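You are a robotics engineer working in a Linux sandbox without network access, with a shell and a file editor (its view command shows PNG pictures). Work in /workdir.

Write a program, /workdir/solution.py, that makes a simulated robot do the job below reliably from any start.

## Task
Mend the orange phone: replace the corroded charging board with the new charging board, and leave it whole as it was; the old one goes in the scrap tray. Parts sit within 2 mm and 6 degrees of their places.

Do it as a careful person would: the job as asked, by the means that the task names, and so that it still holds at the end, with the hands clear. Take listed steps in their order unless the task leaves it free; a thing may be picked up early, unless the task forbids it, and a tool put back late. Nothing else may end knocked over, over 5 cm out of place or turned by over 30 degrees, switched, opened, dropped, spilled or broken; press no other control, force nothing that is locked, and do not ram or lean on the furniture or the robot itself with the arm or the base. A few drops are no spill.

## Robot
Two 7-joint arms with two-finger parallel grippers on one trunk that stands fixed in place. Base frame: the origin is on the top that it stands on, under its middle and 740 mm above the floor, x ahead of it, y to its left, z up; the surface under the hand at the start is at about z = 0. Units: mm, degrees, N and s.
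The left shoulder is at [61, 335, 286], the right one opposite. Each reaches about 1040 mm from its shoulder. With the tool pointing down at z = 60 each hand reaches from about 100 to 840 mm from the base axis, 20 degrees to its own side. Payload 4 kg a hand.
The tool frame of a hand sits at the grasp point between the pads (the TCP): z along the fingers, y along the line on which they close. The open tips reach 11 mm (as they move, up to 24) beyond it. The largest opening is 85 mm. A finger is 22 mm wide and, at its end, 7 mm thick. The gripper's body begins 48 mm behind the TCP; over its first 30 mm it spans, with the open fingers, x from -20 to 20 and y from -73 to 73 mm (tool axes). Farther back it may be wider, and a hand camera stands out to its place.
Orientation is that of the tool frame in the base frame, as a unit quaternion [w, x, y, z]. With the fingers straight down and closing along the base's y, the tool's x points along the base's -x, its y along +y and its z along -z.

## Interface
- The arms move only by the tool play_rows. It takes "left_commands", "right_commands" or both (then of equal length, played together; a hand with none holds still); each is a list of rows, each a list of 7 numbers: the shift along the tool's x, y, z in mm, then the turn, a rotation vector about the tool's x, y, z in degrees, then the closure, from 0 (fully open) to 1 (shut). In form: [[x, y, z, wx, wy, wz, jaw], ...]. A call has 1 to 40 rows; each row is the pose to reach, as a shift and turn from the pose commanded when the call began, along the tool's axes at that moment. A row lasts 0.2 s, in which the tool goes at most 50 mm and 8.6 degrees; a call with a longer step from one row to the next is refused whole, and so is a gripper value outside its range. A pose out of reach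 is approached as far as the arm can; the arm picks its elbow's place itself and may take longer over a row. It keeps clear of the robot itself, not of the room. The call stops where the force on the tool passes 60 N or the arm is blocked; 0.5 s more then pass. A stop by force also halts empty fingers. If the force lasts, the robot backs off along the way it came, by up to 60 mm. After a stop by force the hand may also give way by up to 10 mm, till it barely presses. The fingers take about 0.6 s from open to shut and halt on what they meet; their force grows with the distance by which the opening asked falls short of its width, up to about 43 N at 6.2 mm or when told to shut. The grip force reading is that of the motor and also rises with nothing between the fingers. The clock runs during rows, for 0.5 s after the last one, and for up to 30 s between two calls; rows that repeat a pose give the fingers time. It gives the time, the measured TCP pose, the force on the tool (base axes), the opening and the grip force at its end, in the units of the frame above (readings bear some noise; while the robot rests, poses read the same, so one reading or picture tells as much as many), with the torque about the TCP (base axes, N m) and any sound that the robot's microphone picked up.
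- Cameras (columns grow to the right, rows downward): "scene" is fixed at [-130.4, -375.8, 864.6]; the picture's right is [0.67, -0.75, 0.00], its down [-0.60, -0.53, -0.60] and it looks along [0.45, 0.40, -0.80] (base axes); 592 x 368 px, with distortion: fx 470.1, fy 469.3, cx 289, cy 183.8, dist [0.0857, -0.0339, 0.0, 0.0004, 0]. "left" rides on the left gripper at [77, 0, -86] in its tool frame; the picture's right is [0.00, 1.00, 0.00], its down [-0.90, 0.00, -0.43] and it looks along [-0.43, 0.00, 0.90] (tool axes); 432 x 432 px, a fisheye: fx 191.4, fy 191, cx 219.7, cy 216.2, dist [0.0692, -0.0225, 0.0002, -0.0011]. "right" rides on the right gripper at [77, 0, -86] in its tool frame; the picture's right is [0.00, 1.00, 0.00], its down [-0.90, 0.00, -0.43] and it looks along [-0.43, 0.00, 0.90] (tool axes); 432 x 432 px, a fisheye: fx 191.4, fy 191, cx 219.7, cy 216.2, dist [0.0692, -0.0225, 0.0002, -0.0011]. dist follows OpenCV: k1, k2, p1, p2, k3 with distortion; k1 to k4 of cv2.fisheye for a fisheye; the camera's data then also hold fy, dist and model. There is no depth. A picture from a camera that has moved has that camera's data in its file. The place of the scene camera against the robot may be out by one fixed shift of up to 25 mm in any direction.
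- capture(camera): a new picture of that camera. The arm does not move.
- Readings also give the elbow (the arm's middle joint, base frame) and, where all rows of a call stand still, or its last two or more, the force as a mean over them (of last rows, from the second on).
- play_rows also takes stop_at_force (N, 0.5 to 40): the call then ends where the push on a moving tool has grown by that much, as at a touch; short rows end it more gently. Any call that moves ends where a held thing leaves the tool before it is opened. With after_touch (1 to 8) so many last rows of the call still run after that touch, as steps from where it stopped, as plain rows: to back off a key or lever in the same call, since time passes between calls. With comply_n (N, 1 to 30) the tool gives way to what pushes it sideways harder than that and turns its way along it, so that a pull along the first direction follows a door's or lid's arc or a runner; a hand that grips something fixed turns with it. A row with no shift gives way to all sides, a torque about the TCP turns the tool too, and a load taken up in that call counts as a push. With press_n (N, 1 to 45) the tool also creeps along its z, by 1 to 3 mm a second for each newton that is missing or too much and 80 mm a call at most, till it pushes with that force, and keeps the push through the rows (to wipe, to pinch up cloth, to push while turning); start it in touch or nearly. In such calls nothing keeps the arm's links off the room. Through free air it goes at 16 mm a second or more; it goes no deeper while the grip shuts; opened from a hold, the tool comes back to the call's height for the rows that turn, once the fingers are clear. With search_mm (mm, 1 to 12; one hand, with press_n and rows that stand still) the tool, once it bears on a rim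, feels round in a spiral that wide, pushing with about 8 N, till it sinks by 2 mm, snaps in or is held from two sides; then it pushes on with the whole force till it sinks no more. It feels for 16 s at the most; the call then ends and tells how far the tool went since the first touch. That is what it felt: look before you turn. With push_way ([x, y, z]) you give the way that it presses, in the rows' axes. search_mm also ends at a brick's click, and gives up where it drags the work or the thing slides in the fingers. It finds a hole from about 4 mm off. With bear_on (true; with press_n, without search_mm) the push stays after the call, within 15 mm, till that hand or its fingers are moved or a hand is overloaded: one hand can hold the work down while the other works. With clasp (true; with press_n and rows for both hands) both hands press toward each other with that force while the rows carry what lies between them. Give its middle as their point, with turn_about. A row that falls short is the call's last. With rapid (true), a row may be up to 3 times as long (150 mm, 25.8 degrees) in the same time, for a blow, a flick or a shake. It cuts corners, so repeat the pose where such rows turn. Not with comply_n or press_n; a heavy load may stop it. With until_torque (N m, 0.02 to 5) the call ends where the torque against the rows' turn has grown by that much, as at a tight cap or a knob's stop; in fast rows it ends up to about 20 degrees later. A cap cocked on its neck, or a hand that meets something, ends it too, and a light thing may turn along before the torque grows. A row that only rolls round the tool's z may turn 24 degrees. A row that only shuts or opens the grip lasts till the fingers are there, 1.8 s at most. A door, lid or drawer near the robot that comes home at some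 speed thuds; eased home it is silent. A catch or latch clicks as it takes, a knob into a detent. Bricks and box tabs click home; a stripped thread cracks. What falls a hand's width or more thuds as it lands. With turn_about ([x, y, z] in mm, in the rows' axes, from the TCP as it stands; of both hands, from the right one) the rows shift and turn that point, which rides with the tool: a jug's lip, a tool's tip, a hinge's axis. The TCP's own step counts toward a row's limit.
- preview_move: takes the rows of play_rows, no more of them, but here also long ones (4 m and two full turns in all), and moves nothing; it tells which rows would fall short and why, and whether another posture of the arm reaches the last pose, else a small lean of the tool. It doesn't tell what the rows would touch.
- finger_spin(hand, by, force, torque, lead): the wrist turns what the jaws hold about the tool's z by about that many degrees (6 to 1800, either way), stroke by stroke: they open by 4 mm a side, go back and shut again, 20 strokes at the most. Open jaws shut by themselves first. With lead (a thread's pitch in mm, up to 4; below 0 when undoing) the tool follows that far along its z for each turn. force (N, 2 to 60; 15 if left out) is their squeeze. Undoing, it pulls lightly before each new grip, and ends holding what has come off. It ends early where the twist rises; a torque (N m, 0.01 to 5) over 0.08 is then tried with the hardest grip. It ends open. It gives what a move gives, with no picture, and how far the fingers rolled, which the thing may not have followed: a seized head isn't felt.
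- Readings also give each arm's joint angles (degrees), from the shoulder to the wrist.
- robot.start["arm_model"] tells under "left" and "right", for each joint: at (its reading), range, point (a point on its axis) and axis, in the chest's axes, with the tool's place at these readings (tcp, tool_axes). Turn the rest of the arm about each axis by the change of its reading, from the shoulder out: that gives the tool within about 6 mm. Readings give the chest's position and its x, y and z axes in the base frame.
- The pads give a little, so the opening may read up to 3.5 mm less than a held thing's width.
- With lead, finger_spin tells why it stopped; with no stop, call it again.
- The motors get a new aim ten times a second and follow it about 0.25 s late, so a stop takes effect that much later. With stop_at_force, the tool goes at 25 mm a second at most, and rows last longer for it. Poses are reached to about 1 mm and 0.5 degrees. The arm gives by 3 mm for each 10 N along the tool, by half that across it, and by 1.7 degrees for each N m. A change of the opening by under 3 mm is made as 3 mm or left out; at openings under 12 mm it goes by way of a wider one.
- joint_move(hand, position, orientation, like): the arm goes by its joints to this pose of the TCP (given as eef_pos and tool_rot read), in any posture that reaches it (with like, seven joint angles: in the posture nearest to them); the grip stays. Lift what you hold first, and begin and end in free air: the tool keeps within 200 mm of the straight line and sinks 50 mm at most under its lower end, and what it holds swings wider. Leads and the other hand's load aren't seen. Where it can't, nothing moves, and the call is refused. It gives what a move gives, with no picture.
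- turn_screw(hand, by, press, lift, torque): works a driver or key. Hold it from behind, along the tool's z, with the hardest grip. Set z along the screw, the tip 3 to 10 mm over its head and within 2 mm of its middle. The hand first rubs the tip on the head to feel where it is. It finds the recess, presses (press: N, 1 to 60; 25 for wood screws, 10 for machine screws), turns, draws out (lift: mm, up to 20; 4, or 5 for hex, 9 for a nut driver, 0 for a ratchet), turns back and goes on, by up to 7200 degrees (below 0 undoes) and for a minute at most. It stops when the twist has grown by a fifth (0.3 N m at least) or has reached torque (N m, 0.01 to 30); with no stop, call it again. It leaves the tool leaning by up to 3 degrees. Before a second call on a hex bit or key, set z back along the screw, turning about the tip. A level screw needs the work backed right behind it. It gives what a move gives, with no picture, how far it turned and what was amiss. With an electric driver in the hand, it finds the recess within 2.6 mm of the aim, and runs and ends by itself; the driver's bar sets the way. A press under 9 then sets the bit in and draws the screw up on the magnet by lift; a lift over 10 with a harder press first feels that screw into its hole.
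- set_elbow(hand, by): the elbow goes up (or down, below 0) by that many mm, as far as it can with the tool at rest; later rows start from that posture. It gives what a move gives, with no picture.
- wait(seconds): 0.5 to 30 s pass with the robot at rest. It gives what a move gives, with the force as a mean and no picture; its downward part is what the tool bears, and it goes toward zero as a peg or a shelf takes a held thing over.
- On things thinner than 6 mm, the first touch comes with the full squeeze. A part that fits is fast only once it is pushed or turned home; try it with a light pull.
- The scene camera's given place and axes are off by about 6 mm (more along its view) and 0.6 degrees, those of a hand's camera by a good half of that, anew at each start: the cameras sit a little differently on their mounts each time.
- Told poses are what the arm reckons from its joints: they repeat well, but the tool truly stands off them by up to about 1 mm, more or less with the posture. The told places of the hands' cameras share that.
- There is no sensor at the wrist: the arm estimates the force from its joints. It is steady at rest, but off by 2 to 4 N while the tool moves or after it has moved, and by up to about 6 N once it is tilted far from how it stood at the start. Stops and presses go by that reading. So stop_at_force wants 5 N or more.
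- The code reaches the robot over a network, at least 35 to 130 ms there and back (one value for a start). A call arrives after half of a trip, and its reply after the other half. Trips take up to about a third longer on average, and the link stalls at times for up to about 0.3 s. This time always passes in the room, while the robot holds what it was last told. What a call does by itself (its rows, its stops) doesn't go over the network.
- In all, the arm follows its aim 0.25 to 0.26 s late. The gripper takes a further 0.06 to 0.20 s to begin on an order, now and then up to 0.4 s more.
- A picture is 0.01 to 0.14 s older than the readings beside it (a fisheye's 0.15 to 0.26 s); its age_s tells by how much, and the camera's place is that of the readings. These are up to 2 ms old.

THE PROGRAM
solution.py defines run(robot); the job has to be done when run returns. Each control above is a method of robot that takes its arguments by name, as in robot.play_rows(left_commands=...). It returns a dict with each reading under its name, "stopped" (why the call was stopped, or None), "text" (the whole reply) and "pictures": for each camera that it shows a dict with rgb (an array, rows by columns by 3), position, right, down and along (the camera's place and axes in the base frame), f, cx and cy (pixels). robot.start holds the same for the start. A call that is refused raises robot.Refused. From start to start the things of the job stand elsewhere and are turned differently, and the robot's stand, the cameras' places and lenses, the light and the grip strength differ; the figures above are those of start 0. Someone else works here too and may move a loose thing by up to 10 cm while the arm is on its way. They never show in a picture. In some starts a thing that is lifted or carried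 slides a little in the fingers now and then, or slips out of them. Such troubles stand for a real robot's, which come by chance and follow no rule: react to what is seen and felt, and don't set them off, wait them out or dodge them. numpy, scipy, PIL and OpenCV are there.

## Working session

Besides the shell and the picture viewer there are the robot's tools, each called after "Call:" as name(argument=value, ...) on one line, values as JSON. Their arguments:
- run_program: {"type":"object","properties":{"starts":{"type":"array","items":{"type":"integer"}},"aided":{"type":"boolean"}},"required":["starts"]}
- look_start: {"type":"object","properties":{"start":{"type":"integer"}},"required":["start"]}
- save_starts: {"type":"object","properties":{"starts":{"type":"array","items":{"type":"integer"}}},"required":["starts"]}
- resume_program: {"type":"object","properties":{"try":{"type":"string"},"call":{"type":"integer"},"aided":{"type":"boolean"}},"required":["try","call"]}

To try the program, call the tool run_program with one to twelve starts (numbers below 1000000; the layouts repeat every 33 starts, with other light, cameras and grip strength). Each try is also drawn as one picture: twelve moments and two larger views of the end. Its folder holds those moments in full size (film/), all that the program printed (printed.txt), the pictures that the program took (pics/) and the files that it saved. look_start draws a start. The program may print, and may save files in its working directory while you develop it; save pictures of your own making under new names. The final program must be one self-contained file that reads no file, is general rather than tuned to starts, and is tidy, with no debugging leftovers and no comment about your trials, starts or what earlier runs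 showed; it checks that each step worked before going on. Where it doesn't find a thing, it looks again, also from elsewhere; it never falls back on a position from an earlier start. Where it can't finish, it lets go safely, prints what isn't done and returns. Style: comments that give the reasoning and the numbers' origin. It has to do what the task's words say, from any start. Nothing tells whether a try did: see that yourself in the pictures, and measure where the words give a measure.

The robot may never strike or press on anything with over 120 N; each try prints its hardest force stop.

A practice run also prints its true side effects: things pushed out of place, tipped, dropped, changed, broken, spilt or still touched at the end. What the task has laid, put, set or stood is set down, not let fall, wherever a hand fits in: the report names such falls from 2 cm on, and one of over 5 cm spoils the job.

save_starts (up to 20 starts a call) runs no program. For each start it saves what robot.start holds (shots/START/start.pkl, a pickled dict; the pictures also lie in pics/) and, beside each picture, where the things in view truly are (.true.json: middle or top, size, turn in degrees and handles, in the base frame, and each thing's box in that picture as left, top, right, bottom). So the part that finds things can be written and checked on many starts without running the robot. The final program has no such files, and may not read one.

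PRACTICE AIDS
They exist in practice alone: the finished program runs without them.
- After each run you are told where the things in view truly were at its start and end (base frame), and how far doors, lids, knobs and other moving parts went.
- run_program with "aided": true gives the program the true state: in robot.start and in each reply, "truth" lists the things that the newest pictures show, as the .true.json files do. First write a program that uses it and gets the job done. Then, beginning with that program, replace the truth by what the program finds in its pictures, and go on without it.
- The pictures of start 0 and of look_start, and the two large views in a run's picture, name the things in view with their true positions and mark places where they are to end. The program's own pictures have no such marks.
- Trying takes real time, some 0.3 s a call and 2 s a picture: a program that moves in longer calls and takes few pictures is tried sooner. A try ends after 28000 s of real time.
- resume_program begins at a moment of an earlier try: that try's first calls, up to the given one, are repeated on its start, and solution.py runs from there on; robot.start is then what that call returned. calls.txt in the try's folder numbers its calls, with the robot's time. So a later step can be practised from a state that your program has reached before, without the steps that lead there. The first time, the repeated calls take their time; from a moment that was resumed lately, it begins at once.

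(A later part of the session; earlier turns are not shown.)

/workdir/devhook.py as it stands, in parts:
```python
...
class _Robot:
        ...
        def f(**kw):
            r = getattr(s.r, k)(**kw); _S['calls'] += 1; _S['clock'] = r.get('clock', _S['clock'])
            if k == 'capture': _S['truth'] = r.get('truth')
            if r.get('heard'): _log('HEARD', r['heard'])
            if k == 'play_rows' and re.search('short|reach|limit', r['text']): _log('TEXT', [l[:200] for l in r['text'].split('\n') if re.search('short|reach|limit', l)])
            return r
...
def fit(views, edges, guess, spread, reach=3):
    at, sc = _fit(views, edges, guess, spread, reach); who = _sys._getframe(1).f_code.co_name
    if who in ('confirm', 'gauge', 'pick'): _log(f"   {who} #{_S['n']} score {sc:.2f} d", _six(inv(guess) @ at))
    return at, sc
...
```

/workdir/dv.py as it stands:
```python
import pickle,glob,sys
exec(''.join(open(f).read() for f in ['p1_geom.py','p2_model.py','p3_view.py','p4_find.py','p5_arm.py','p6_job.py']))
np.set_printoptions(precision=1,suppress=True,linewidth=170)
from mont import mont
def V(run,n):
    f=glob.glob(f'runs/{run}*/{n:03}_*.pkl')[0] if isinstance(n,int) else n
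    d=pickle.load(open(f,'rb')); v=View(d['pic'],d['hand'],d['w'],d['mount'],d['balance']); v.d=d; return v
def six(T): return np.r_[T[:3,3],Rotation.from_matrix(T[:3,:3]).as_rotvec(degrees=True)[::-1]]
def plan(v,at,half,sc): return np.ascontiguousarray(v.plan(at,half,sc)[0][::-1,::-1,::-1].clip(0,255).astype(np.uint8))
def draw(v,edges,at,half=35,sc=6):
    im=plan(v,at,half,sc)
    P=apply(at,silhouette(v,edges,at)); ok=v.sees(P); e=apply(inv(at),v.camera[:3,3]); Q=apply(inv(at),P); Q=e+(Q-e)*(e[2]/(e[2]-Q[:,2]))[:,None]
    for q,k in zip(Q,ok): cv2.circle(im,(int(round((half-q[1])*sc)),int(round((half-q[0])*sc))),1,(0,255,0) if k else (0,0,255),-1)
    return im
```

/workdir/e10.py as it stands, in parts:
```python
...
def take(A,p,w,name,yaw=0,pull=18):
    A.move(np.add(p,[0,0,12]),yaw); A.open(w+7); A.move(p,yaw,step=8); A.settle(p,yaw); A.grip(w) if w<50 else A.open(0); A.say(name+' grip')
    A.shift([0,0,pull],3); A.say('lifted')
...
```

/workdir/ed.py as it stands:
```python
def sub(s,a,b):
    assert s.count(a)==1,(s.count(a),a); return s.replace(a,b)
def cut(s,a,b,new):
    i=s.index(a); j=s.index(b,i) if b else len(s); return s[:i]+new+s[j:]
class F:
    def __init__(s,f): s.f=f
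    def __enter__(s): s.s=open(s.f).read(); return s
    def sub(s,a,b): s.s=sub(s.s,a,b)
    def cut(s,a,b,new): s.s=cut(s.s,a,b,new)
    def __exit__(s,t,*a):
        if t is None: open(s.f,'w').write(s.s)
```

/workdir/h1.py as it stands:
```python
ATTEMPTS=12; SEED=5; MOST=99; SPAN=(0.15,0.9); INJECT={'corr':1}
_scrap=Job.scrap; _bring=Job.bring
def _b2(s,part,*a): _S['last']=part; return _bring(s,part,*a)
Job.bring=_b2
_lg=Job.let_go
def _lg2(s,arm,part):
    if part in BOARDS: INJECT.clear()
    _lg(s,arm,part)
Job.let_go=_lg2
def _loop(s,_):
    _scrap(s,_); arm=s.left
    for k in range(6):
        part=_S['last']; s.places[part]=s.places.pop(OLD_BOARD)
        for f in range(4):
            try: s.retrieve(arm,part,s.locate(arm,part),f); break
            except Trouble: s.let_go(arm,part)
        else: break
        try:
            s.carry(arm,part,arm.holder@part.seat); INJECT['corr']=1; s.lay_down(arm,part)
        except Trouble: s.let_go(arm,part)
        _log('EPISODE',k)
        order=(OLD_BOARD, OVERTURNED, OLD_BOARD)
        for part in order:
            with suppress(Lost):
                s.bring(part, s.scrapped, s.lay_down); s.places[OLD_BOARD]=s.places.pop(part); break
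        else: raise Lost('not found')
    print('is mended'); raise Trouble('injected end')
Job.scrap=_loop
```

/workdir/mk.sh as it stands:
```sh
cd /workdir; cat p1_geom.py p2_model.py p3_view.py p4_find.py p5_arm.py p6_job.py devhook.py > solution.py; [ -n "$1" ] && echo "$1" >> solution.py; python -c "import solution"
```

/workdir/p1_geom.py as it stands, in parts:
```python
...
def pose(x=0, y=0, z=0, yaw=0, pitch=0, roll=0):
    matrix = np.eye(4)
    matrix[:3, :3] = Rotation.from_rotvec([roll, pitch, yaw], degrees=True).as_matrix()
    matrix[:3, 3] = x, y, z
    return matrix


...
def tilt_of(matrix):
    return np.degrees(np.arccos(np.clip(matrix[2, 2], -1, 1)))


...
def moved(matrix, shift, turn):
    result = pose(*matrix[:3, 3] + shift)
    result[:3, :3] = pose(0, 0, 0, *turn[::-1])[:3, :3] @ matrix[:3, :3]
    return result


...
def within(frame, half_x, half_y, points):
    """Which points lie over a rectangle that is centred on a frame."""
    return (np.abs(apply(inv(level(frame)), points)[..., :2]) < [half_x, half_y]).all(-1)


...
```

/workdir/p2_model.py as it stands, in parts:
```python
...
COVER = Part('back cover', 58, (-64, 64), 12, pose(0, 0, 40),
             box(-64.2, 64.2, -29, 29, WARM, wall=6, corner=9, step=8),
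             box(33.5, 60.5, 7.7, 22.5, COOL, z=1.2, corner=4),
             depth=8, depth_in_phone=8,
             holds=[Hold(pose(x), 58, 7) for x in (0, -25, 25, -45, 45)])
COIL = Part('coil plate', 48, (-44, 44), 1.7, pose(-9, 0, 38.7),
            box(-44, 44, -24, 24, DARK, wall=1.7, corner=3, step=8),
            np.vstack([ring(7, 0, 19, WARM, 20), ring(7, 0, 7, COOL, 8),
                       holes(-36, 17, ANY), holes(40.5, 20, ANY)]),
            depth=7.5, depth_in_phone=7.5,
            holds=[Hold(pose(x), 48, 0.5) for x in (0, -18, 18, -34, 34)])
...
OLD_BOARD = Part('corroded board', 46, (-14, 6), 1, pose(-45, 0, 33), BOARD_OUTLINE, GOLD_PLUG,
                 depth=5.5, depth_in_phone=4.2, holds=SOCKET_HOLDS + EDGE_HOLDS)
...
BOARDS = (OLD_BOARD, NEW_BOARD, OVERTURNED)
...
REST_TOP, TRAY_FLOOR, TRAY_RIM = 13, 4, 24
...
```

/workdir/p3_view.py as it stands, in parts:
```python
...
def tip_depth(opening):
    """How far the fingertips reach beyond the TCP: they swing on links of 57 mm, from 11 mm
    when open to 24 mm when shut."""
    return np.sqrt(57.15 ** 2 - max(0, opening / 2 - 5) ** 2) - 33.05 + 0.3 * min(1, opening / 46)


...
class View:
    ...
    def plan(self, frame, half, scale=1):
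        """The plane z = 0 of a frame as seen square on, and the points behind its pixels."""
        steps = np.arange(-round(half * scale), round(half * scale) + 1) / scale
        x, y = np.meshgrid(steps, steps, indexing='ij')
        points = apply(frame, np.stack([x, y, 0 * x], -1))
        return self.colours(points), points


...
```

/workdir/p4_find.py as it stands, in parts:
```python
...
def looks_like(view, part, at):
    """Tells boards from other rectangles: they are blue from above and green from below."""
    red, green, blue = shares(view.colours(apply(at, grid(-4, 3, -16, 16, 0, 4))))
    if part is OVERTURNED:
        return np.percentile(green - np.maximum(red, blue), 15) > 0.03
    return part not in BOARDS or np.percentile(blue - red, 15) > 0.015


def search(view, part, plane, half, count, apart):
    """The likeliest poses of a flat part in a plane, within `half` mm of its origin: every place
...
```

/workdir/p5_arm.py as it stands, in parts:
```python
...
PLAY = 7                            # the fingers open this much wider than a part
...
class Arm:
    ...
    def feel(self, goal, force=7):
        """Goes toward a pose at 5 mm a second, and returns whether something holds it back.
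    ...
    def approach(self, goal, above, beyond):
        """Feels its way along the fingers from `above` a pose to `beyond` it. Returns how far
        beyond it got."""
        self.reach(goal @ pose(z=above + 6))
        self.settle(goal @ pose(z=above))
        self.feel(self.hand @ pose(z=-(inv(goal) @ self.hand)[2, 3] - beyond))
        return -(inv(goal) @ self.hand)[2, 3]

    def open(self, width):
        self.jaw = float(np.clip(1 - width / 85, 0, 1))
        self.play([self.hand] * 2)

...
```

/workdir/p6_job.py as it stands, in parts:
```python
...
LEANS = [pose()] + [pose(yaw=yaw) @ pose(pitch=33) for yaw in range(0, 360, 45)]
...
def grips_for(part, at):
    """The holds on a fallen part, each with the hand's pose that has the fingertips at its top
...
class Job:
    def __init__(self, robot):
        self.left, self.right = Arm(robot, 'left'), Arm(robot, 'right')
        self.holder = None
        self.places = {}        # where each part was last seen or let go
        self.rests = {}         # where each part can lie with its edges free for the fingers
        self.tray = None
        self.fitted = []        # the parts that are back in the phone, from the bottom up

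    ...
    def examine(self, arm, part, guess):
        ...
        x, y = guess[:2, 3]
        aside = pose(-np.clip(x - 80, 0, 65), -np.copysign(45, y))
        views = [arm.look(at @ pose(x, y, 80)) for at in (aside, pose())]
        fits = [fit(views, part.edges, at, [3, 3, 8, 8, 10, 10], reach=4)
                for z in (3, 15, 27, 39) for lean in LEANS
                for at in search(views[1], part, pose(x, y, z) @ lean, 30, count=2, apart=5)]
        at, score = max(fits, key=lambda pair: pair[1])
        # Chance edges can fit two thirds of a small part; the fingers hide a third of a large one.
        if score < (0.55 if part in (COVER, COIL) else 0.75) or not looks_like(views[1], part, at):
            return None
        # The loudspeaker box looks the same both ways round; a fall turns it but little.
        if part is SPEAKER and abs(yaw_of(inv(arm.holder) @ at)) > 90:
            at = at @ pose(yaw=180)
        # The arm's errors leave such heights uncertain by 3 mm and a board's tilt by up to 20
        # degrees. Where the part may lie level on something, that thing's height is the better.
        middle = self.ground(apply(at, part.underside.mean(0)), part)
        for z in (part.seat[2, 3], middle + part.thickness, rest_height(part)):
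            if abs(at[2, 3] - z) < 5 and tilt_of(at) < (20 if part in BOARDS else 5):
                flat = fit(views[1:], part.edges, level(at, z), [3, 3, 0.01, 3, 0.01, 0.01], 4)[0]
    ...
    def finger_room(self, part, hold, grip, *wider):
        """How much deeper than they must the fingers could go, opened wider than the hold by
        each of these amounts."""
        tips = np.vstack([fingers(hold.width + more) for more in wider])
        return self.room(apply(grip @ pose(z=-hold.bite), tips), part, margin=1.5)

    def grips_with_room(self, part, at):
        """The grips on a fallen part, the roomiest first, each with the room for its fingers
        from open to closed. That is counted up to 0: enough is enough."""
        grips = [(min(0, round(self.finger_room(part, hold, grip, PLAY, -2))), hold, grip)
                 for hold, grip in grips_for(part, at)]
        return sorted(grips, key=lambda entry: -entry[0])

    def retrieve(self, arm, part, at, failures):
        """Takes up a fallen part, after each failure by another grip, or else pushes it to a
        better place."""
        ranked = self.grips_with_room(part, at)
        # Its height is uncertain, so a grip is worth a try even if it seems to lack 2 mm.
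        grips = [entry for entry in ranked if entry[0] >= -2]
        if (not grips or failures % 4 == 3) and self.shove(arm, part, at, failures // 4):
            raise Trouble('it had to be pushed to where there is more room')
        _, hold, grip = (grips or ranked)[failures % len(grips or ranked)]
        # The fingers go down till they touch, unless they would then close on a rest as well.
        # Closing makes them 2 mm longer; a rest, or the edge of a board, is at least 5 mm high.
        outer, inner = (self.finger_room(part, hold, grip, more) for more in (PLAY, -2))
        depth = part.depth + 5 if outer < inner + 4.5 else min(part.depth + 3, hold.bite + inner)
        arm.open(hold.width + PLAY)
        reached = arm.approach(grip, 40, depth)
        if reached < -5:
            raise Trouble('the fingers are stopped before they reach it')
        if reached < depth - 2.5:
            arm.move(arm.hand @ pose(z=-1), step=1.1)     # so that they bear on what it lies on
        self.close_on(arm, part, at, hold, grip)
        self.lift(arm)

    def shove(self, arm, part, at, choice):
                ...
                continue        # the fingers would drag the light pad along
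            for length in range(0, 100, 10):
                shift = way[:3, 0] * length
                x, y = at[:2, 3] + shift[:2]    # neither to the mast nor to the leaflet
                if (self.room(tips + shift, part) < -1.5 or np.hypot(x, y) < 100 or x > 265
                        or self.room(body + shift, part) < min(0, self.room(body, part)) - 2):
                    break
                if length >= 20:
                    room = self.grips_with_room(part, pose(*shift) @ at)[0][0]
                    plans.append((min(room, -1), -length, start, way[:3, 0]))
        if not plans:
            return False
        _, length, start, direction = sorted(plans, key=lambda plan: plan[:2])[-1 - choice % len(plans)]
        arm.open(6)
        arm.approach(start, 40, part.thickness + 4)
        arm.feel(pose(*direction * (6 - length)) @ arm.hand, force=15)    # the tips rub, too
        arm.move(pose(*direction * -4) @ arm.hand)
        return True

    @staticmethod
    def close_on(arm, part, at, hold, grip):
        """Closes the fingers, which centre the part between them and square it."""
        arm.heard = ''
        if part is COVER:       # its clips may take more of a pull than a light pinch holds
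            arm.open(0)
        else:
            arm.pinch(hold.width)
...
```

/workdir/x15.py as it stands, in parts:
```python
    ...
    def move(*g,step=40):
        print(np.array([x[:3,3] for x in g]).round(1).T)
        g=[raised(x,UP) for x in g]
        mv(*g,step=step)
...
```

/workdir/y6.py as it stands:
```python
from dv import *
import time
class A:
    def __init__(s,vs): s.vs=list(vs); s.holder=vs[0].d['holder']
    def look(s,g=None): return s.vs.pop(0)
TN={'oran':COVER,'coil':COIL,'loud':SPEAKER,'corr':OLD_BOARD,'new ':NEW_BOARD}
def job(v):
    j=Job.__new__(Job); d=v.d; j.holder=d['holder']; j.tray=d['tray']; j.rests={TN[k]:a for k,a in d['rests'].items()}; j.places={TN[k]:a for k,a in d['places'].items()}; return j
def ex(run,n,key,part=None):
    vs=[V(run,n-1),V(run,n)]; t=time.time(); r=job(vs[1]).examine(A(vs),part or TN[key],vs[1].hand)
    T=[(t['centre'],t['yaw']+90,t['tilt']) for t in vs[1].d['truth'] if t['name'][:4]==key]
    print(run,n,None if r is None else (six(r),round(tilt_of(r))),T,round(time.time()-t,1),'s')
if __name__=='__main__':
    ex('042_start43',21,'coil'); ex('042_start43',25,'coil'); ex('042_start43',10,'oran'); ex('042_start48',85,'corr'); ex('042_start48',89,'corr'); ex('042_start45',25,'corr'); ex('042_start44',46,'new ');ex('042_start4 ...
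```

```bash
cd /workdir && cat > y8.py <<'E'
from y6 import *
import glob
ims=[]
for n in (190,191,194):
    v=V('065_start79',n); ims.append(plan(v,pose(183,-113,9),40,4.5))
v=V('065_start78',166); ims.append(plan(v,pose(139,8,39),40,4.5)); print(glob.glob('runs/065_start78/16[4-7]*pkl'))
cv2.imwrite('v/a.png',np.hstack(ims))
for n in (191,194):
    vs=[V('065_start79',n-1),V('065_start79',n)]; x,y=vs[1].hand[:2,3]; part=OLD_BOARD
    F=sorted([fit(vs, part.edges, at, [3, 3, 8, 8, 10, 10], reach=4) for z in (3, 15, 27, 39) for lean in LEANS for at in search(vs[1], part, pose(x, y, z) @ lean, 30, count=2, apart=5)],key=lambda p:-p[1])
    for at,s in F[:3]: print(round(s,2),six(at),round(tilt_of(at)),looks_like(vs[1],part,at))
E
python y8.py
```

```text
['runs/065_start78/164_spot.pkl', 'runs/065_start78/165_spot.pkl', 'runs/065_start78/167_examine.pkl', 'runs/065_start78/166_spot.pkl']
0.83 [ 186.6 -115.2    8.1  -31.4   -0.6   12.8] 13 False
0.83 [ 186.7 -115.2    7.7  -31.1    2.3   13.6] 14 False
0.83 [ 186.7 -115.2    7.8  -31.2    1.5   13.4] 13 False
0.87 [ 186.5 -115.     7.7  -30.9    1.4   12.9] 13 False
0.87 [ 186.5 -115.     7.7  -30.9    1.5   13. ] 13 False
0.87 [ 186.5 -115.     7.7  -30.9    1.7   13.1] 13 False
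```

View /workdir/v/a.png

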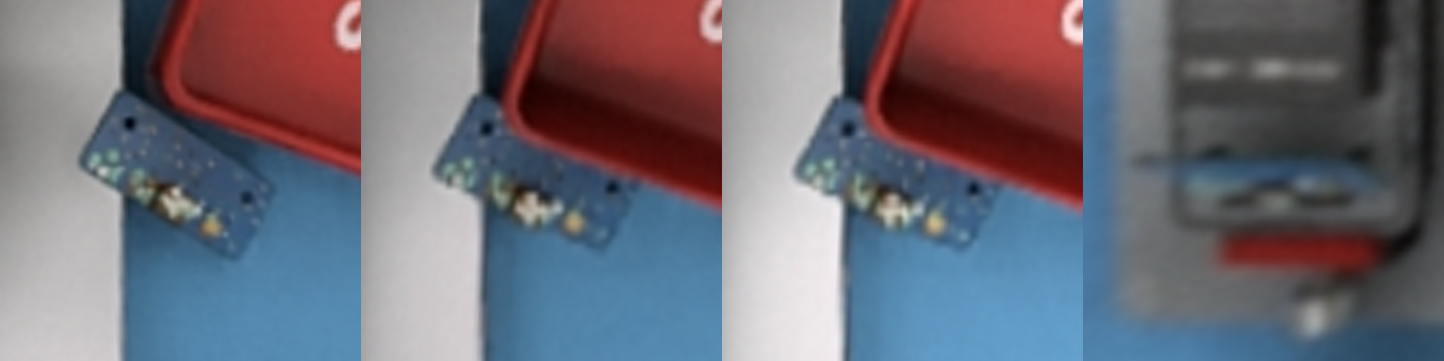

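```bash
cd /workdir && python - <<'E'
from ed import *
with F('p6_job.py') as f:
    f.sub("""        if score < (0.55 if part in (COVER, COIL) else 0.75) or not looks_like(views[1], part, at):
            return None
""","""        if (score < (0.55 if part in (COVER, COIL) else 0.75)
                or not any(looks_like(view, part, at) for view in views)):
            return None
""")
    f.cut('''        """The grips on a fallen part, the roomiest first''',"    def retrieve(",'''        """The grips on a fallen part, the best first, each with the room for its fingers from
        open to closed. That is counted up to 0: enough is enough. A steep slant may be more than
        the wrist can do."""
        grips = [(min(0, round(self.finger_room(part, hold, grip, PLAY, -2))), hold, grip)
                 for hold, grip in grips_for(part, at)]
        return sorted(grips, key=lambda entry: (tilt_of(entry[2]) > 30, -entry[0]))

''')
    f.sub("""                    room = self.grips_with_room(part, pose(*shift) @ at)[0][0]
                    plans.append((min(room, -1), -length, start, way[:3, 0]))
        if not plans:
            return False
        _, length, start, direction = sorted(plans, key=lambda plan: plan[:2])[-1 - choice % len(plans)]
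        arm.open(6)
        arm.approach(start, 40, part.thickness + 4)
        arm.feel(pose(*direction * (6 - length)) @ arm.hand, force=15)    # the tips rub, too
        arm.move(pose(*direction * -4) @ arm.hand)
        return True
""","""                    room = self.grips_with_room(part, pose(*shift) @ at)[0][0]
                    plans.append((max(-room, 1), length + 6, start, way[:3, 0]))
        if plans:
            plans.sort(key=lambda plan: plan[:2])
            _, length, start, direction = plans[choice % len(plans)]
        elif (part in BOARDS and not self.tray_drawn and within(self.tray, 90, 75, at[:3, 3])
              and not within(self.tray, 56, 41, at[:3, 3])):
            self.tray_drawn = True
            start = pose(*self.tray[:2, 3], TRAY_FLOOR + tip_depth(6))
            length, direction = 25, np.array([0, -1, 0])
        else:
            return False
        arm.open(6)
        arm.approach(start, 40, part.thickness + 4)
        arm.feel(pose(*direction * length) @ arm.hand, force=15)    # the tips rub, too
        arm.move(pose(*direction * -4) @ arm.hand)
        return True
""")
    f.sub("""        has room; choice tells which of the free ways to take. Returns whether there was one.\"\"\"""","""        has room; choice tells which of the free ways to take. If the tray hems it in, that is
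        drawn aside once, by the fingertips on its floor. Returns whether anything was moved.\"\"\"""")
    f.sub("        self.tray = None\n","        self.tray, self.tray_drawn = None, False\n")
E
sed -i 's/    for k in range(6):/    for k in range(5):/; s/            s.carry(arm,part,arm.holder@part.seat); INJECT/            s.carry(arm,part,arm.holder@part.seat@pose(12)); INJECT/' h1.py
sh mk.sh "$(cat h1.py)"
```

```text
(no output)
```

Call:
run_program(starts=[63,79,76,50,73], aided=true)

```text
start 63: the program ran to its end; ended at 994 s after 484 calls; force stops 0; side effects: none; picture: runs/066_start63/film.png
truly, at the start (base frame, mm): new charging board middle [84.0, -148.0, 15.0], turned -115.0 degrees; phone body middle [187.0, 10.0, 31.0], turned -90.0 degrees; orange back cover middle [187.0, 10.0, 34.0], turned -90.0 degrees; scrap tray top [206.0, -136.0, 4.0], turned -85.0 degrees; leaflet middle [431.0, -126.0, 133.0], turned -108.0 degrees; parts board middle [177.0, 195.0, 7.0], turned -90.0 degrees; scrap tray middle [206.0, -136.0, 12.0], turned -85.0 degrees
truly, at the end (base frame, mm): rugged phone battery middle [184.0, 10.0, 32.0], turned -90.0 degrees; new charging board middle [84.0, -148.0, 15.0], turned -115.0 degrees; loudspeaker box middle [206.0, 240.0, 15.0], turned -89.0 degrees; coil plate middle [177.0, 160.0, 14.0], turned -90.0 degrees; phone body middle [187.0, 10.0, 31.0], turned -90.0 degrees; orange back cover middle [54.0, 163.0, 6.0], turned -1.0 degrees; corroded charging board middle [210.0, -147.0, 6.0], turned 116.0 degrees; scrap tray top [206.0, -139.0, 4.0], turned -85.0 degrees; leaflet middle [431.0, -126.0, 133.0], turned -108.0 degrees; parts board middle [177.0, 195.0, 7.0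], turned -90.0 degrees; scrap tray middle [206.0, -139.0, 12.0], turned -85.0 degrees

start 79: the program ran to its end; ended at 794 s after 424 calls; force stops 0; side effects: none; picture: runs/066_start79/film.png
truly, at the start (base frame, mm): new charging board middle [76.0, -177.0, 15.0], turned -75.0 degrees; phone body middle [187.0, -40.0, 31.0], turned -90.0 degrees; orange back cover middle [187.0, -40.0, 34.0], turned -90.0 degrees; scrap tray top [241.0, -170.0, 4.0], turned -21.0 degrees; leaflet middle [480.0, -94.0, 133.0], turned -79.0 degrees; scrap tray middle [241.0, -170.0, 12.0], turned -21.0 degrees
truly, at the end (base frame, mm): rugged phone battery middle [184.0, -40.0, 32.0], turned -90.0 degrees; new charging board middle [76.0, -177.0, 15.0], turned -75.0 degrees; loudspeaker box middle [209.0, 190.0, 15.0], turned -90.0 degrees; coil plate middle [178.0, 110.0, 14.0], turned -90.0 degrees; phone body middle [187.0, -40.0, 31.0], turned -90.0 degrees; orange back cover middle [54.0, 166.0, 6.0], turned 0.0 degrees; corroded charging board middle [238.0, -169.0, 6.0], turned -90.0 degrees; scrap tray top [241.0, -170.0, 4.0], turned -21.0 degrees; leaflet middle [480.0, -94.0, 133.0], turned -79.0 degrees; scrap tray middle [241.0, -170.0, 12.0], turned -21.0 degrees; parts board middle [177.0, 145.0, 7.0], turned -90.0 degrees

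start 76: the program ran to its end; ended at 1485 s after 769 calls; force stops 0; side effects: none; picture: runs/066_start76/film.png
truly, at the start (base frame, mm): new charging board middle [87.0, -158.0, 15.0], turned -90.0 degrees; phone body middle [187.0, 10.0, 31.0], turned -90.0 degrees; orange back cover middle [187.0, 10.0, 34.0], turned -90.0 degrees; scrap tray top [245.0, -115.0, 4.0], turned 157.0 degrees; leaflet middle [482.0, -3.0, 133.0], turned -98.0 degrees; scrap tray middle [245.0, -115.0, 12.0], turned 157.0 degrees; parts board middle [177.0, 195.0, 7.0], turned -90.0 degrees
truly, at the end (base frame, mm): rugged phone battery middle [184.0, 10.0, 32.0], turned -89.0 degrees; new charging board middle [87.0, -158.0, 15.0], turned -90.0 degrees; loudspeaker box middle [207.0, 240.0, 15.0], turned -90.0 degrees; coil plate middle [176.0, 161.0, 14.0], turned -90.0 degrees; phone body middle [187.0, 10.0, 31.0], turned -90.0 degrees; orange back cover middle [54.0, 165.0, 6.0], turned 0.0 degrees; corroded charging board middle [168.0, -9.0, 39.0], turned 166.0 degrees; scrap tray top [246.0, -116.0, 4.0], turned 157.0 degrees; parts board middle [177.0, 195.0, 7.0], turned -90.0 degrees; scrap tray middle [246.0, -116.0, 12.0], turned 157.0 degrees; leaflet middle [482.0, -3.0, 133.0], turned -98.0 degrees

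start 50: the program ran to its end; ended at 1142 s after 615 calls; force stops 0; side effects: none; picture: runs/066_start50/film.png
truly, at the start (base frame, mm): new charging board middle [74.0, -186.0, 15.0], turned -84.0 degrees; phone body middle [187.0, 10.0, 31.0], turned -90.0 degrees; orange back cover middle [187.0, 10.0, 34.0], turned -90.0 degrees; scrap tray top [231.0, -135.0, 4.0], turned -134.0 degrees; leaflet middle [478.0, -128.0, 133.0], turned -86.0 degrees; scrap tray middle [231.0, -135.0, 12.0], turned -134.0 degrees; parts board middle [177.0, 195.0, 7.0], turned -90.0 degrees
truly, at the end (base frame, mm): rugged phone battery middle [184.0, 10.0, 32.0], turned -90.0 degrees; new charging board middle [74.0, -186.0, 15.0], turned -84.0 degrees; loudspeaker box middle [207.0, 240.0, 15.0], turned -90.0 degrees; coil plate middle [177.0, 161.0, 14.0], turned -90.0 degrees; phone body middle [187.0, 10.0, 31.0], turned -90.0 degrees; orange back cover middle [55.0, 164.0, 6.0], turned 0.0 degrees; corroded charging board middle [151.0, 0.0, 37.0], turned -87.0 degrees; scrap tray top [231.0, -135.0, 4.0], turned -134.0 degrees; leaflet middle [478.0, -128.0, 133.0], turned -86.0 degrees; scrap tray middle [231.0, -135.0, 12.0], turned -134.0 degrees; parts board middle [177.0, 195.0, 7.0], turned -90.0 degrees

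start 73: the program ran to its end; ended at 871 s after 467 calls; force stops 0; side effects: none; picture: runs/066_start73/film.png
truly, at the start (base frame, mm): new charging board middle [49.0, -167.0, 15.0], turned -90.0 degrees; phone body middle [187.0, -40.0, 31.0], turned -90.0 degrees; orange back cover middle [187.0, -40.0, 34.0], turned -90.0 degrees; scrap tray top [224.0, -170.0, 4.0], turned 102.0 degrees; leaflet middle [466.0, -113.0, 133.0], turned -73.0 degrees; scrap tray middle [224.0, -170.0, 12.0], turned 102.0 degrees
truly, at the end (base frame, mm): rugged phone battery middle [184.0, -40.0, 32.0], turned -90.0 degrees; new charging board middle [49.0, -167.0, 15.0], turned -90.0 degrees; loudspeaker box middle [207.0, 191.0, 15.0], turned -90.0 degrees; coil plate middle [178.0, 111.0, 14.0], turned -90.0 degrees; phone body middle [187.0, -40.0, 31.0], turned -90.0 degrees; orange back cover middle [54.0, 166.0, 6.0], turned 0.0 degrees; corroded charging board middle [228.0, -176.0, 6.0], turned 1.0 degrees; scrap tray top [226.0, -173.0, 4.0], turned 101.0 degrees; leaflet middle [466.0, -113.0, 133.0], turned -73.0 degrees; scrap tray middle [226.0, -173.0, 12.0], turned 101.0 degrees; parts board middle [177.0, 145.0, 7.0], turned -90.0 degrees
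```

```bash
cd /workdir; python rec.py 066 3 | cut -c1-260
```

```text
== 066_start50 FAIL [615 1142] END 7 drops
    @502 corroded board [149 1 71] T(151,0,37 y3 t36) Stopped: not found
== 066_start63 OK [484 994] END 6 drops
    @184 corroded board [181 -90 56] T(182,-87,21 y5 t42) 
        0 at [185 -86 20 4 -0 42] #41 4 best 0 use 0 w20 [-4 22] [-86 -1 1] T(182,-87,21 y5 t42) GOT 20.0 
        0 at [208 -135 5 88 0 -0] #46 4 best 0 use 0 w9 [-10 0] [-92 -0 -0] T(208,-140,6 y90 t0) GOT 9.0 
        0 at [159 -58 8 -140 23 13] #51 10 best -3 use -3 w20 [-4 0] [-53 -7 14] T(163,-56,10 y221 t20) SHOVE True [206 -157 28 0 -0 0]  
        1 at [158 -58 6 -142 34 3] #59 10 best -6 use -13 w9 [-17 0] [34 -2 26] T(163,-56,10 y221 t20) SHOVE False [130 -150 150 0 0 0] closed to 4.8 mm 
        2 at [156 -56 7 -140 34 3] #64 10 best -7 use -14 w9 [-10 0] [36 -2 26] T(161,-54,11 y223 t21) SHOVE False [130 -149 151 -0 -0 -0] closed to 5.3 mm 
        ... -138 5 -91 -0 -0] #76 4 best 0 use 0 w9 [-10 0] [-91 -0 -0] T(209,-134,6 y269 t0) GOT 9.0
== 066_start73 OK [467 871] END 6 drops
== 066_start76 FAIL [769 1485] END 7 drops
    @212 corroded board [186 -35 68] T(184,-37,11 y141 t166) 
        0 at [187 -40 12 -38 14 6] #79 6 best -9 use -9 w20 [-4 -22] [51 6 13] T(184,-37,11 y141 t166) SHOVE True [244 -134 28 0 -0 -0]  
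        1 at [187 -40 11 -38 13 4] #85 6 best -8 use -18 w20 [-4 0] [51 6 12] T(184,-37,11 y141 t166) SHOVE False [130 -150 151 0 0 -0] are stopped before they reach it 
        2 at [187 -40 11 -38 13 4] #90 6 best -8 use -26 w46 [-16 0] [-39 0 -0] T(184,-37,11 y141 t166) SHOVE False [130 -150 151 -0 -0 -0] are stopped before they reach it 
        3 at [187 -40 12 -39 14 6] #95 6 best -9 use -26 w20 [-4 22] [51 7 14] T(184,-37,11 y141 t166) SHOVE False [130 -150 150 0 -0 0] are stopped before they reach it 
        4 at [181 -34 14 141 -6 18] #99 6 best -8 use -28 w46 [-4 0] [-38 0 -0] T(184,-37,11 y141 t166) SHOVE False [129 -150 151 -0 -0 -0] are stopped before they reach it 
        ...8 w20 [-4 22] [51 6 13] T(184,-37,11 y141 t166) SHOVE False [130 -150 149 0 -0 0] GOT 20.0
    @651 corroded board [170 -1 70] T(168,-9,39 y256 t0) Stopped: not found
== 066_start79 OK [424 794] END 6 drops
30 of 32
```

```bash
cd /workdir && ls && wc -l p*.py && cat p1_geom.py p2_model.py
```

```text
bak1
cal.pkl
cam.py
dev.py
devhook.py
dv.py
e1.py
e10.py
e2.py
e3.py
e4.py
e5.py
e6.py
e7.py
e8.py
e9.py
ed.py
exp.sh
exphook.py
fits.pkl
fits2.pkl
h1.py
kin.py
last.sh
lib.py
lib2.py
mk.sh
mont.py
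mounts.pkl
mounts2.pkl
p1_geom.py
p2_model.py
p3_view.py
p4_find.py
p5_arm.py
p6_job.py
pics
rec.py
rep.py
runs
shots
show.py
slides.py
solution.py
start0
t1.py
t10.py
t11.py
t12.py
t13.py
t14.py
t15.py
t16.py
t17.py
t18.py
t19.py
t2.py
t3.py
t4.py
t5.py
t6.py
t7.py
t8.py
t9.py
tab.py
trk.py
v
vis0.py
x1.py
x10.py
x11.py
x12.py
x13.py
x14.py
x15.py
x2.py
x3.py
x4.py
x5.py
x6.py
x7.py
x8.py
x9.py
y1.py
y2.py
y3.py
y4.py
y5.py
y6.py
y7.py
y8.py
z1.py
z2.py
z3.py
z4.py
z5.py
   95 p1_geom.py
  121 p2_model.py
  202 p3_view.py
  104 p4_find.py
  168 p5_arm.py
  573 p6_job.py
 1263 total
from contextlib import suppress
from dataclasses import dataclass
from itertools import product

import cv2
import numpy as np
from scipy.ndimage import gaussian_filter1d, map_coordinates
from scipy.spatial.transform import Rotation

inv, norm = np.linalg.inv, np.linalg.norm


# ------------------------------------------------------------------ poses (4 x 4 matrices)

def pose(x=0, y=0, z=0, yaw=0, pitch=0, roll=0):
    matrix = np.eye(4)
    matrix[:3, :3] = Rotation.from_rotvec([roll, pitch, yaw], degrees=True).as_matrix()
    matrix[:3, 3] = x, y, z
    return matrix


def apply(matrix, points):
    return np.asarray(points, float) @ matrix[:3, :3].T + matrix[:3, 3]


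def yaw_of(matrix):
    return np.degrees(np.arctan2(matrix[1, 0], matrix[0, 0]))


def pitch_of(matrix):
    """How far a pose is turned about its own y from having its x level."""
    return np.degrees(np.arctan2(-matrix[2, 0], matrix[2, 2]))


def tilt_of(matrix):
    return np.degrees(np.arccos(np.clip(matrix[2, 2], -1, 1)))


def level(matrix, z=None):
    """The same place and heading with the tilt taken out, at height z if that is given."""
    return pose(*matrix[:2, 3], matrix[2, 3] if z is None else z, yaw_of(matrix))


def raised(matrix, by):
    return pose(z=by) @ matrix


def distance(one, other):
    """How far two poses are apart as seen from above."""
    return norm(one[:2, 3] - other[:2, 3])


def gap(start, end):
    """The shift and the turn (a rotation vector) from one pose to another, in base axes."""
    turn = Rotation.from_matrix(end[:3, :3] @ start[:3, :3].T).as_rotvec(degrees=True)
    return end[:3, 3] - start[:3, 3], turn


def moved(matrix, shift, turn):
    result = pose(*matrix[:3, 3] + shift)
    result[:3, :3] = pose(0, 0, 0, *turn[::-1])[:3, :3] @ matrix[:3, :3]
    return result


def line(start, end, step):
    """Poses from one pose to another, at most `step` mm apart and 8 degrees (8.6 are allowed)."""
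    shift, turn = gap(start, end)
    count = int(max(norm(shift) / step, norm(turn) / 8)) + 1
    return [moved(start, shift * k / count, turn * k / count) for k in range(1, count + 1)]


def grid(x0, x1, y0, y1, z, step):
    x, y = np.meshgrid(np.linspace(x0, x1, round((x1 - x0) / step) + 1),
                       np.linspace(y0, y1, round((y1 - y0) / step) + 1))
    return np.stack([x, y, 0 * x + z], -1)


def within(frame, half_x, half_y, points):
    """Which points lie over a rectangle that is centred on a frame."""
    return (np.abs(apply(inv(level(frame)), points)[..., :2]) < [half_x, half_y]).all(-1)


def solve(misfits, spread):
    """The numbers that make misfits(numbers) small (in pixels), each kept near zero by its
    spread. Misfits well over 0.4 px, twice the cameras' noise, are outliers and count little."""
    spread = np.asarray(spread, float)
    numbers = np.zeros(len(spread))
    for scale in (3, 1.5, 0.8, 0.4, 0.4, 0.4):
        now = misfits(numbers)
        slopes = np.stack([(misfits(numbers + step) - now) / 1e-3
                           for step in 1e-3 * np.eye(len(spread))], 1)
        weighted = slopes.T / (0.3 ** 2 * (1 + (now / scale) ** 2))
        numbers = numbers - np.linalg.solve(weighted @ slopes + np.diag(spread ** -2),
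                                            weighted @ now + numbers / spread ** 2)
    return numbers


# ------------------------------------------------------------------ what things look like

# The way in which the colour (red, green, blue) changes from outside an edge to inside it.
BRIGHT, DARK, ANY = (0.58, 0.58, 0.58), (-0.58, -0.58, -0.58), (0, 0, 0)
WARM, COOL = (0.7, 0, -0.7), (-0.7, 0, 0.7)


def box(x0, x1, y0, y1, colour, z=0, wall=0, corner=0.5, step=2.5):
    """Samples of a rectangle's edges. A sample is its place (3), its outward normal (3), its
    colour change (3) and the depth of the wall under it. Rounded corners are left out."""
    def along(low, high):
        count = max(2, round((high - low - 2 * corner) / step))
        return low + corner + (np.arange(count) + 0.5) * (high - low - 2 * corner) / count
    rows = [(x, y, z, side, 0, 0) for x, side in ((x0, -1), (x1, 1)) for y in along(y0, y1)]
    rows += [(x, y, z, 0, side, 0) for y, side in ((y0, -1), (y1, 1)) for x in along(x0, x1)]
    return np.array([(*row, *colour, wall) for row in rows], float)


def ring(x, y, radius, colour, count):
    angles = np.arange(count) * 2 * np.pi / count
    return np.array([(x + radius * c, y + radius * s, 0, c, s, 0, *colour, 0)
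                     for c, s in zip(np.cos(angles), np.sin(angles))])


def holes(x, y, colour):
    return np.vstack([ring(x, y * side, 1.3, colour, 6) for side in (1, -1)])


@dataclass
class Hold:
    """A way to grip a part."""
    spot: np.ndarray        # between the fingertips, in the part's top face; they close along y
    width: float
    bite: float = 0         # how far under that face they must get; 0 if they stand on it


@dataclass(eq=False)
class Part:
    """A part in its own frame: the origin lies in its top face between the places where the
    fingers take it, x points to the phone's camera end and z up."""
    name: str
    width: float            # along y, where it is gripped
    length: tuple           # from, to along x
    thickness: float
    seat: np.ndarray        # its pose in the holder's frame
    outline: np.ndarray     # edge samples against whatever it lies on
    marks: np.ndarray       # edge samples within its own face
    depth: float            # how far below its top face the fingertips take it
    depth_in_phone: float
    holds: list             # where it can be taken after a fall, the best first

    @property
    def underside(self):
        return grid(*self.length, -self.width / 2, self.width / 2, -self.thickness, 3).reshape(-1, 3)

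    @property
    def edges(self):
        return np.vstack([self.outline, self.marks])


GOLD_PLUG = box(-11.6, -8.4, -14, -10, WARM, z=0.7, corner=0.3, step=1.5)
SOCKET = (-13.4, -7.4, -3.8, 3.8)     # the USB socket, 3 mm high
BOARD_OUTLINE = box(-14, 6, -23, 23, ANY, wall=1, corner=2, step=3.5)

# A board is too thin to be pinched off a bare top by its edges, but its socket can be.
SOCKET_HOLDS = [Hold(pose(x), 9) for x in (-10.4, -5, 0, -17)]
EDGE_HOLDS = ([Hold(pose(x), 46, 4) for x in (-4, 8, -16)]
              + [Hold(pose(-4, y, 0, 90), 20, 4) for y in (0, 22, -22)])

# The depths keep the fingertips above the lip of the phone's body (29.8 mm over the mat). A
# board lies so low that for it they just bear on that lip.
COVER = Part('back cover', 58, (-64, 64), 12, pose(0, 0, 40),
             box(-64.2, 64.2, -29, 29, WARM, wall=6, corner=9, step=8),
             box(33.5, 60.5, 7.7, 22.5, COOL, z=1.2, corner=4),
             depth=8, depth_in_phone=8,
             holds=[Hold(pose(x), 58, 7) for x in (0, -25, 25, -45, 45)])
COIL = Part('coil plate', 48, (-44, 44), 1.7, pose(-9, 0, 38.7),
            box(-44, 44, -24, 24, DARK, wall=1.7, corner=3, step=8),
            np.vstack([ring(7, 0, 19, WARM, 20), ring(7, 0, 7, COOL, 8),
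                       holes(-36, 17, ANY), holes(40.5, 20, ANY)]),
            depth=7.5, depth_in_phone=7.5,
            holds=[Hold(pose(x), 48, 0.5) for x in (0, -18, 18, -34, 34)])
SPEAKER = Part('loudspeaker box', 48, (-6, 6), 4, pose(-45, 0, 37),
               box(-6, 6, -24, 24, DARK, wall=4, corner=2.5, step=4),
               np.vstack([box(-4.9, 4.9, -8.35, 8.35, BRIGHT), holes(0, 17, DARK)]),
               depth=6.3, depth_in_phone=6.3,
               holds=[Hold(pose(0, y, 0, 90), 12, 3.5) for y in (0, 13, -13, 25, -25)]
               + [Hold(pose(x), 48, 3.5) for x in (0, 9, -9)])
OLD_BOARD = Part('corroded board', 46, (-14, 6), 1, pose(-45, 0, 33), BOARD_OUTLINE, GOLD_PLUG,
                 depth=5.5, depth_in_phone=4.2, holds=SOCKET_HOLDS + EDGE_HOLDS)
NEW_BOARD = Part('new board', 46, (-14, 6), 1, pose(-45, 0, 33), BOARD_OUTLINE,
                 np.vstack([GOLD_PLUG, box(*SOCKET, BRIGHT, z=3, step=1.5)]),
                 depth=5.5, depth_in_phone=4.2, holds=SOCKET_HOLDS + EDGE_HOLDS)
# Face down, a board rests on its socket, which lifts its edges enough.
OVERTURNED = Part('corroded board', 46, (-14, 6), 4, pose(-45, 0, 33), BOARD_OUTLINE,
                  BOARD_OUTLINE, depth=5.5, depth_in_phone=5.5, holds=EDGE_HOLDS)
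BOARDS = (OLD_BOARD, NEW_BOARD, OVERTURNED)

# Heights over the mat: the tops of the foam rests and of the tray's floor and rim.
REST_TOP, TRAY_FLOOR, TRAY_RIM = 13, 4, 24

# What stands on the mat, as blocks: the middle's x and y, half the length and width, the top.
# The holder's plate, jaws and knob, then the phone's body, its battery and main board, its pins.
HOLDER = [(0, 0, 93, 59, 10), (0, 0, 73, 19, 28), (-83, 0, 12, 6, 24), (0, 0, 64, 29, 30),
          (15, 0, 47, 23, 37), (-45, 17, 0.5, 0.5, 38.5), (-45, -17, 0.5, 0.5, 38.5)]
# The parts board about the largest of its three rests; the new board's pad about its only one.
PARTS_BOARD = [(0, 35, 75, 85, 5), (0, 0, 30, 14, REST_TOP), (30, 80, 6, 13, REST_TOP),
               (-30, 80, 4, 13, REST_TOP)]
PAD = [(0, 0, 37, 50, 5), (0, 0, 7, 13, REST_TOP)]
TRAY = [(0, 0, 60, 45, TRAY_FLOOR), (58, 0, 2, 45, TRAY_RIM), (-58, 0, 2, 45, TRAY_RIM),
        (0, 43, 60, 2, TRAY_RIM), (0, -43, 60, 2, TRAY_RIM)]

# The holder's frame lies on the mat under the phone's middle. Its four screws show a dark dot.
SCREWS = np.array([(87 * a, 52 * b, 11) for a in (1, -1) for b in (1, -1)], float)
# The dark pin holes in the links of the open fingers, in the hand's frame.
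PIN_HOLES = np.array([(16.2, y * side - 0.17, z) for y, z in ((25.3, 63.7), (31.2, 56.8))
                      for side in (1, -1)])
# The camera in the hand's frame as the robot's data give it, in the camera's own axes.
LEVER = np.array([0, -32.3, -110.8])
```

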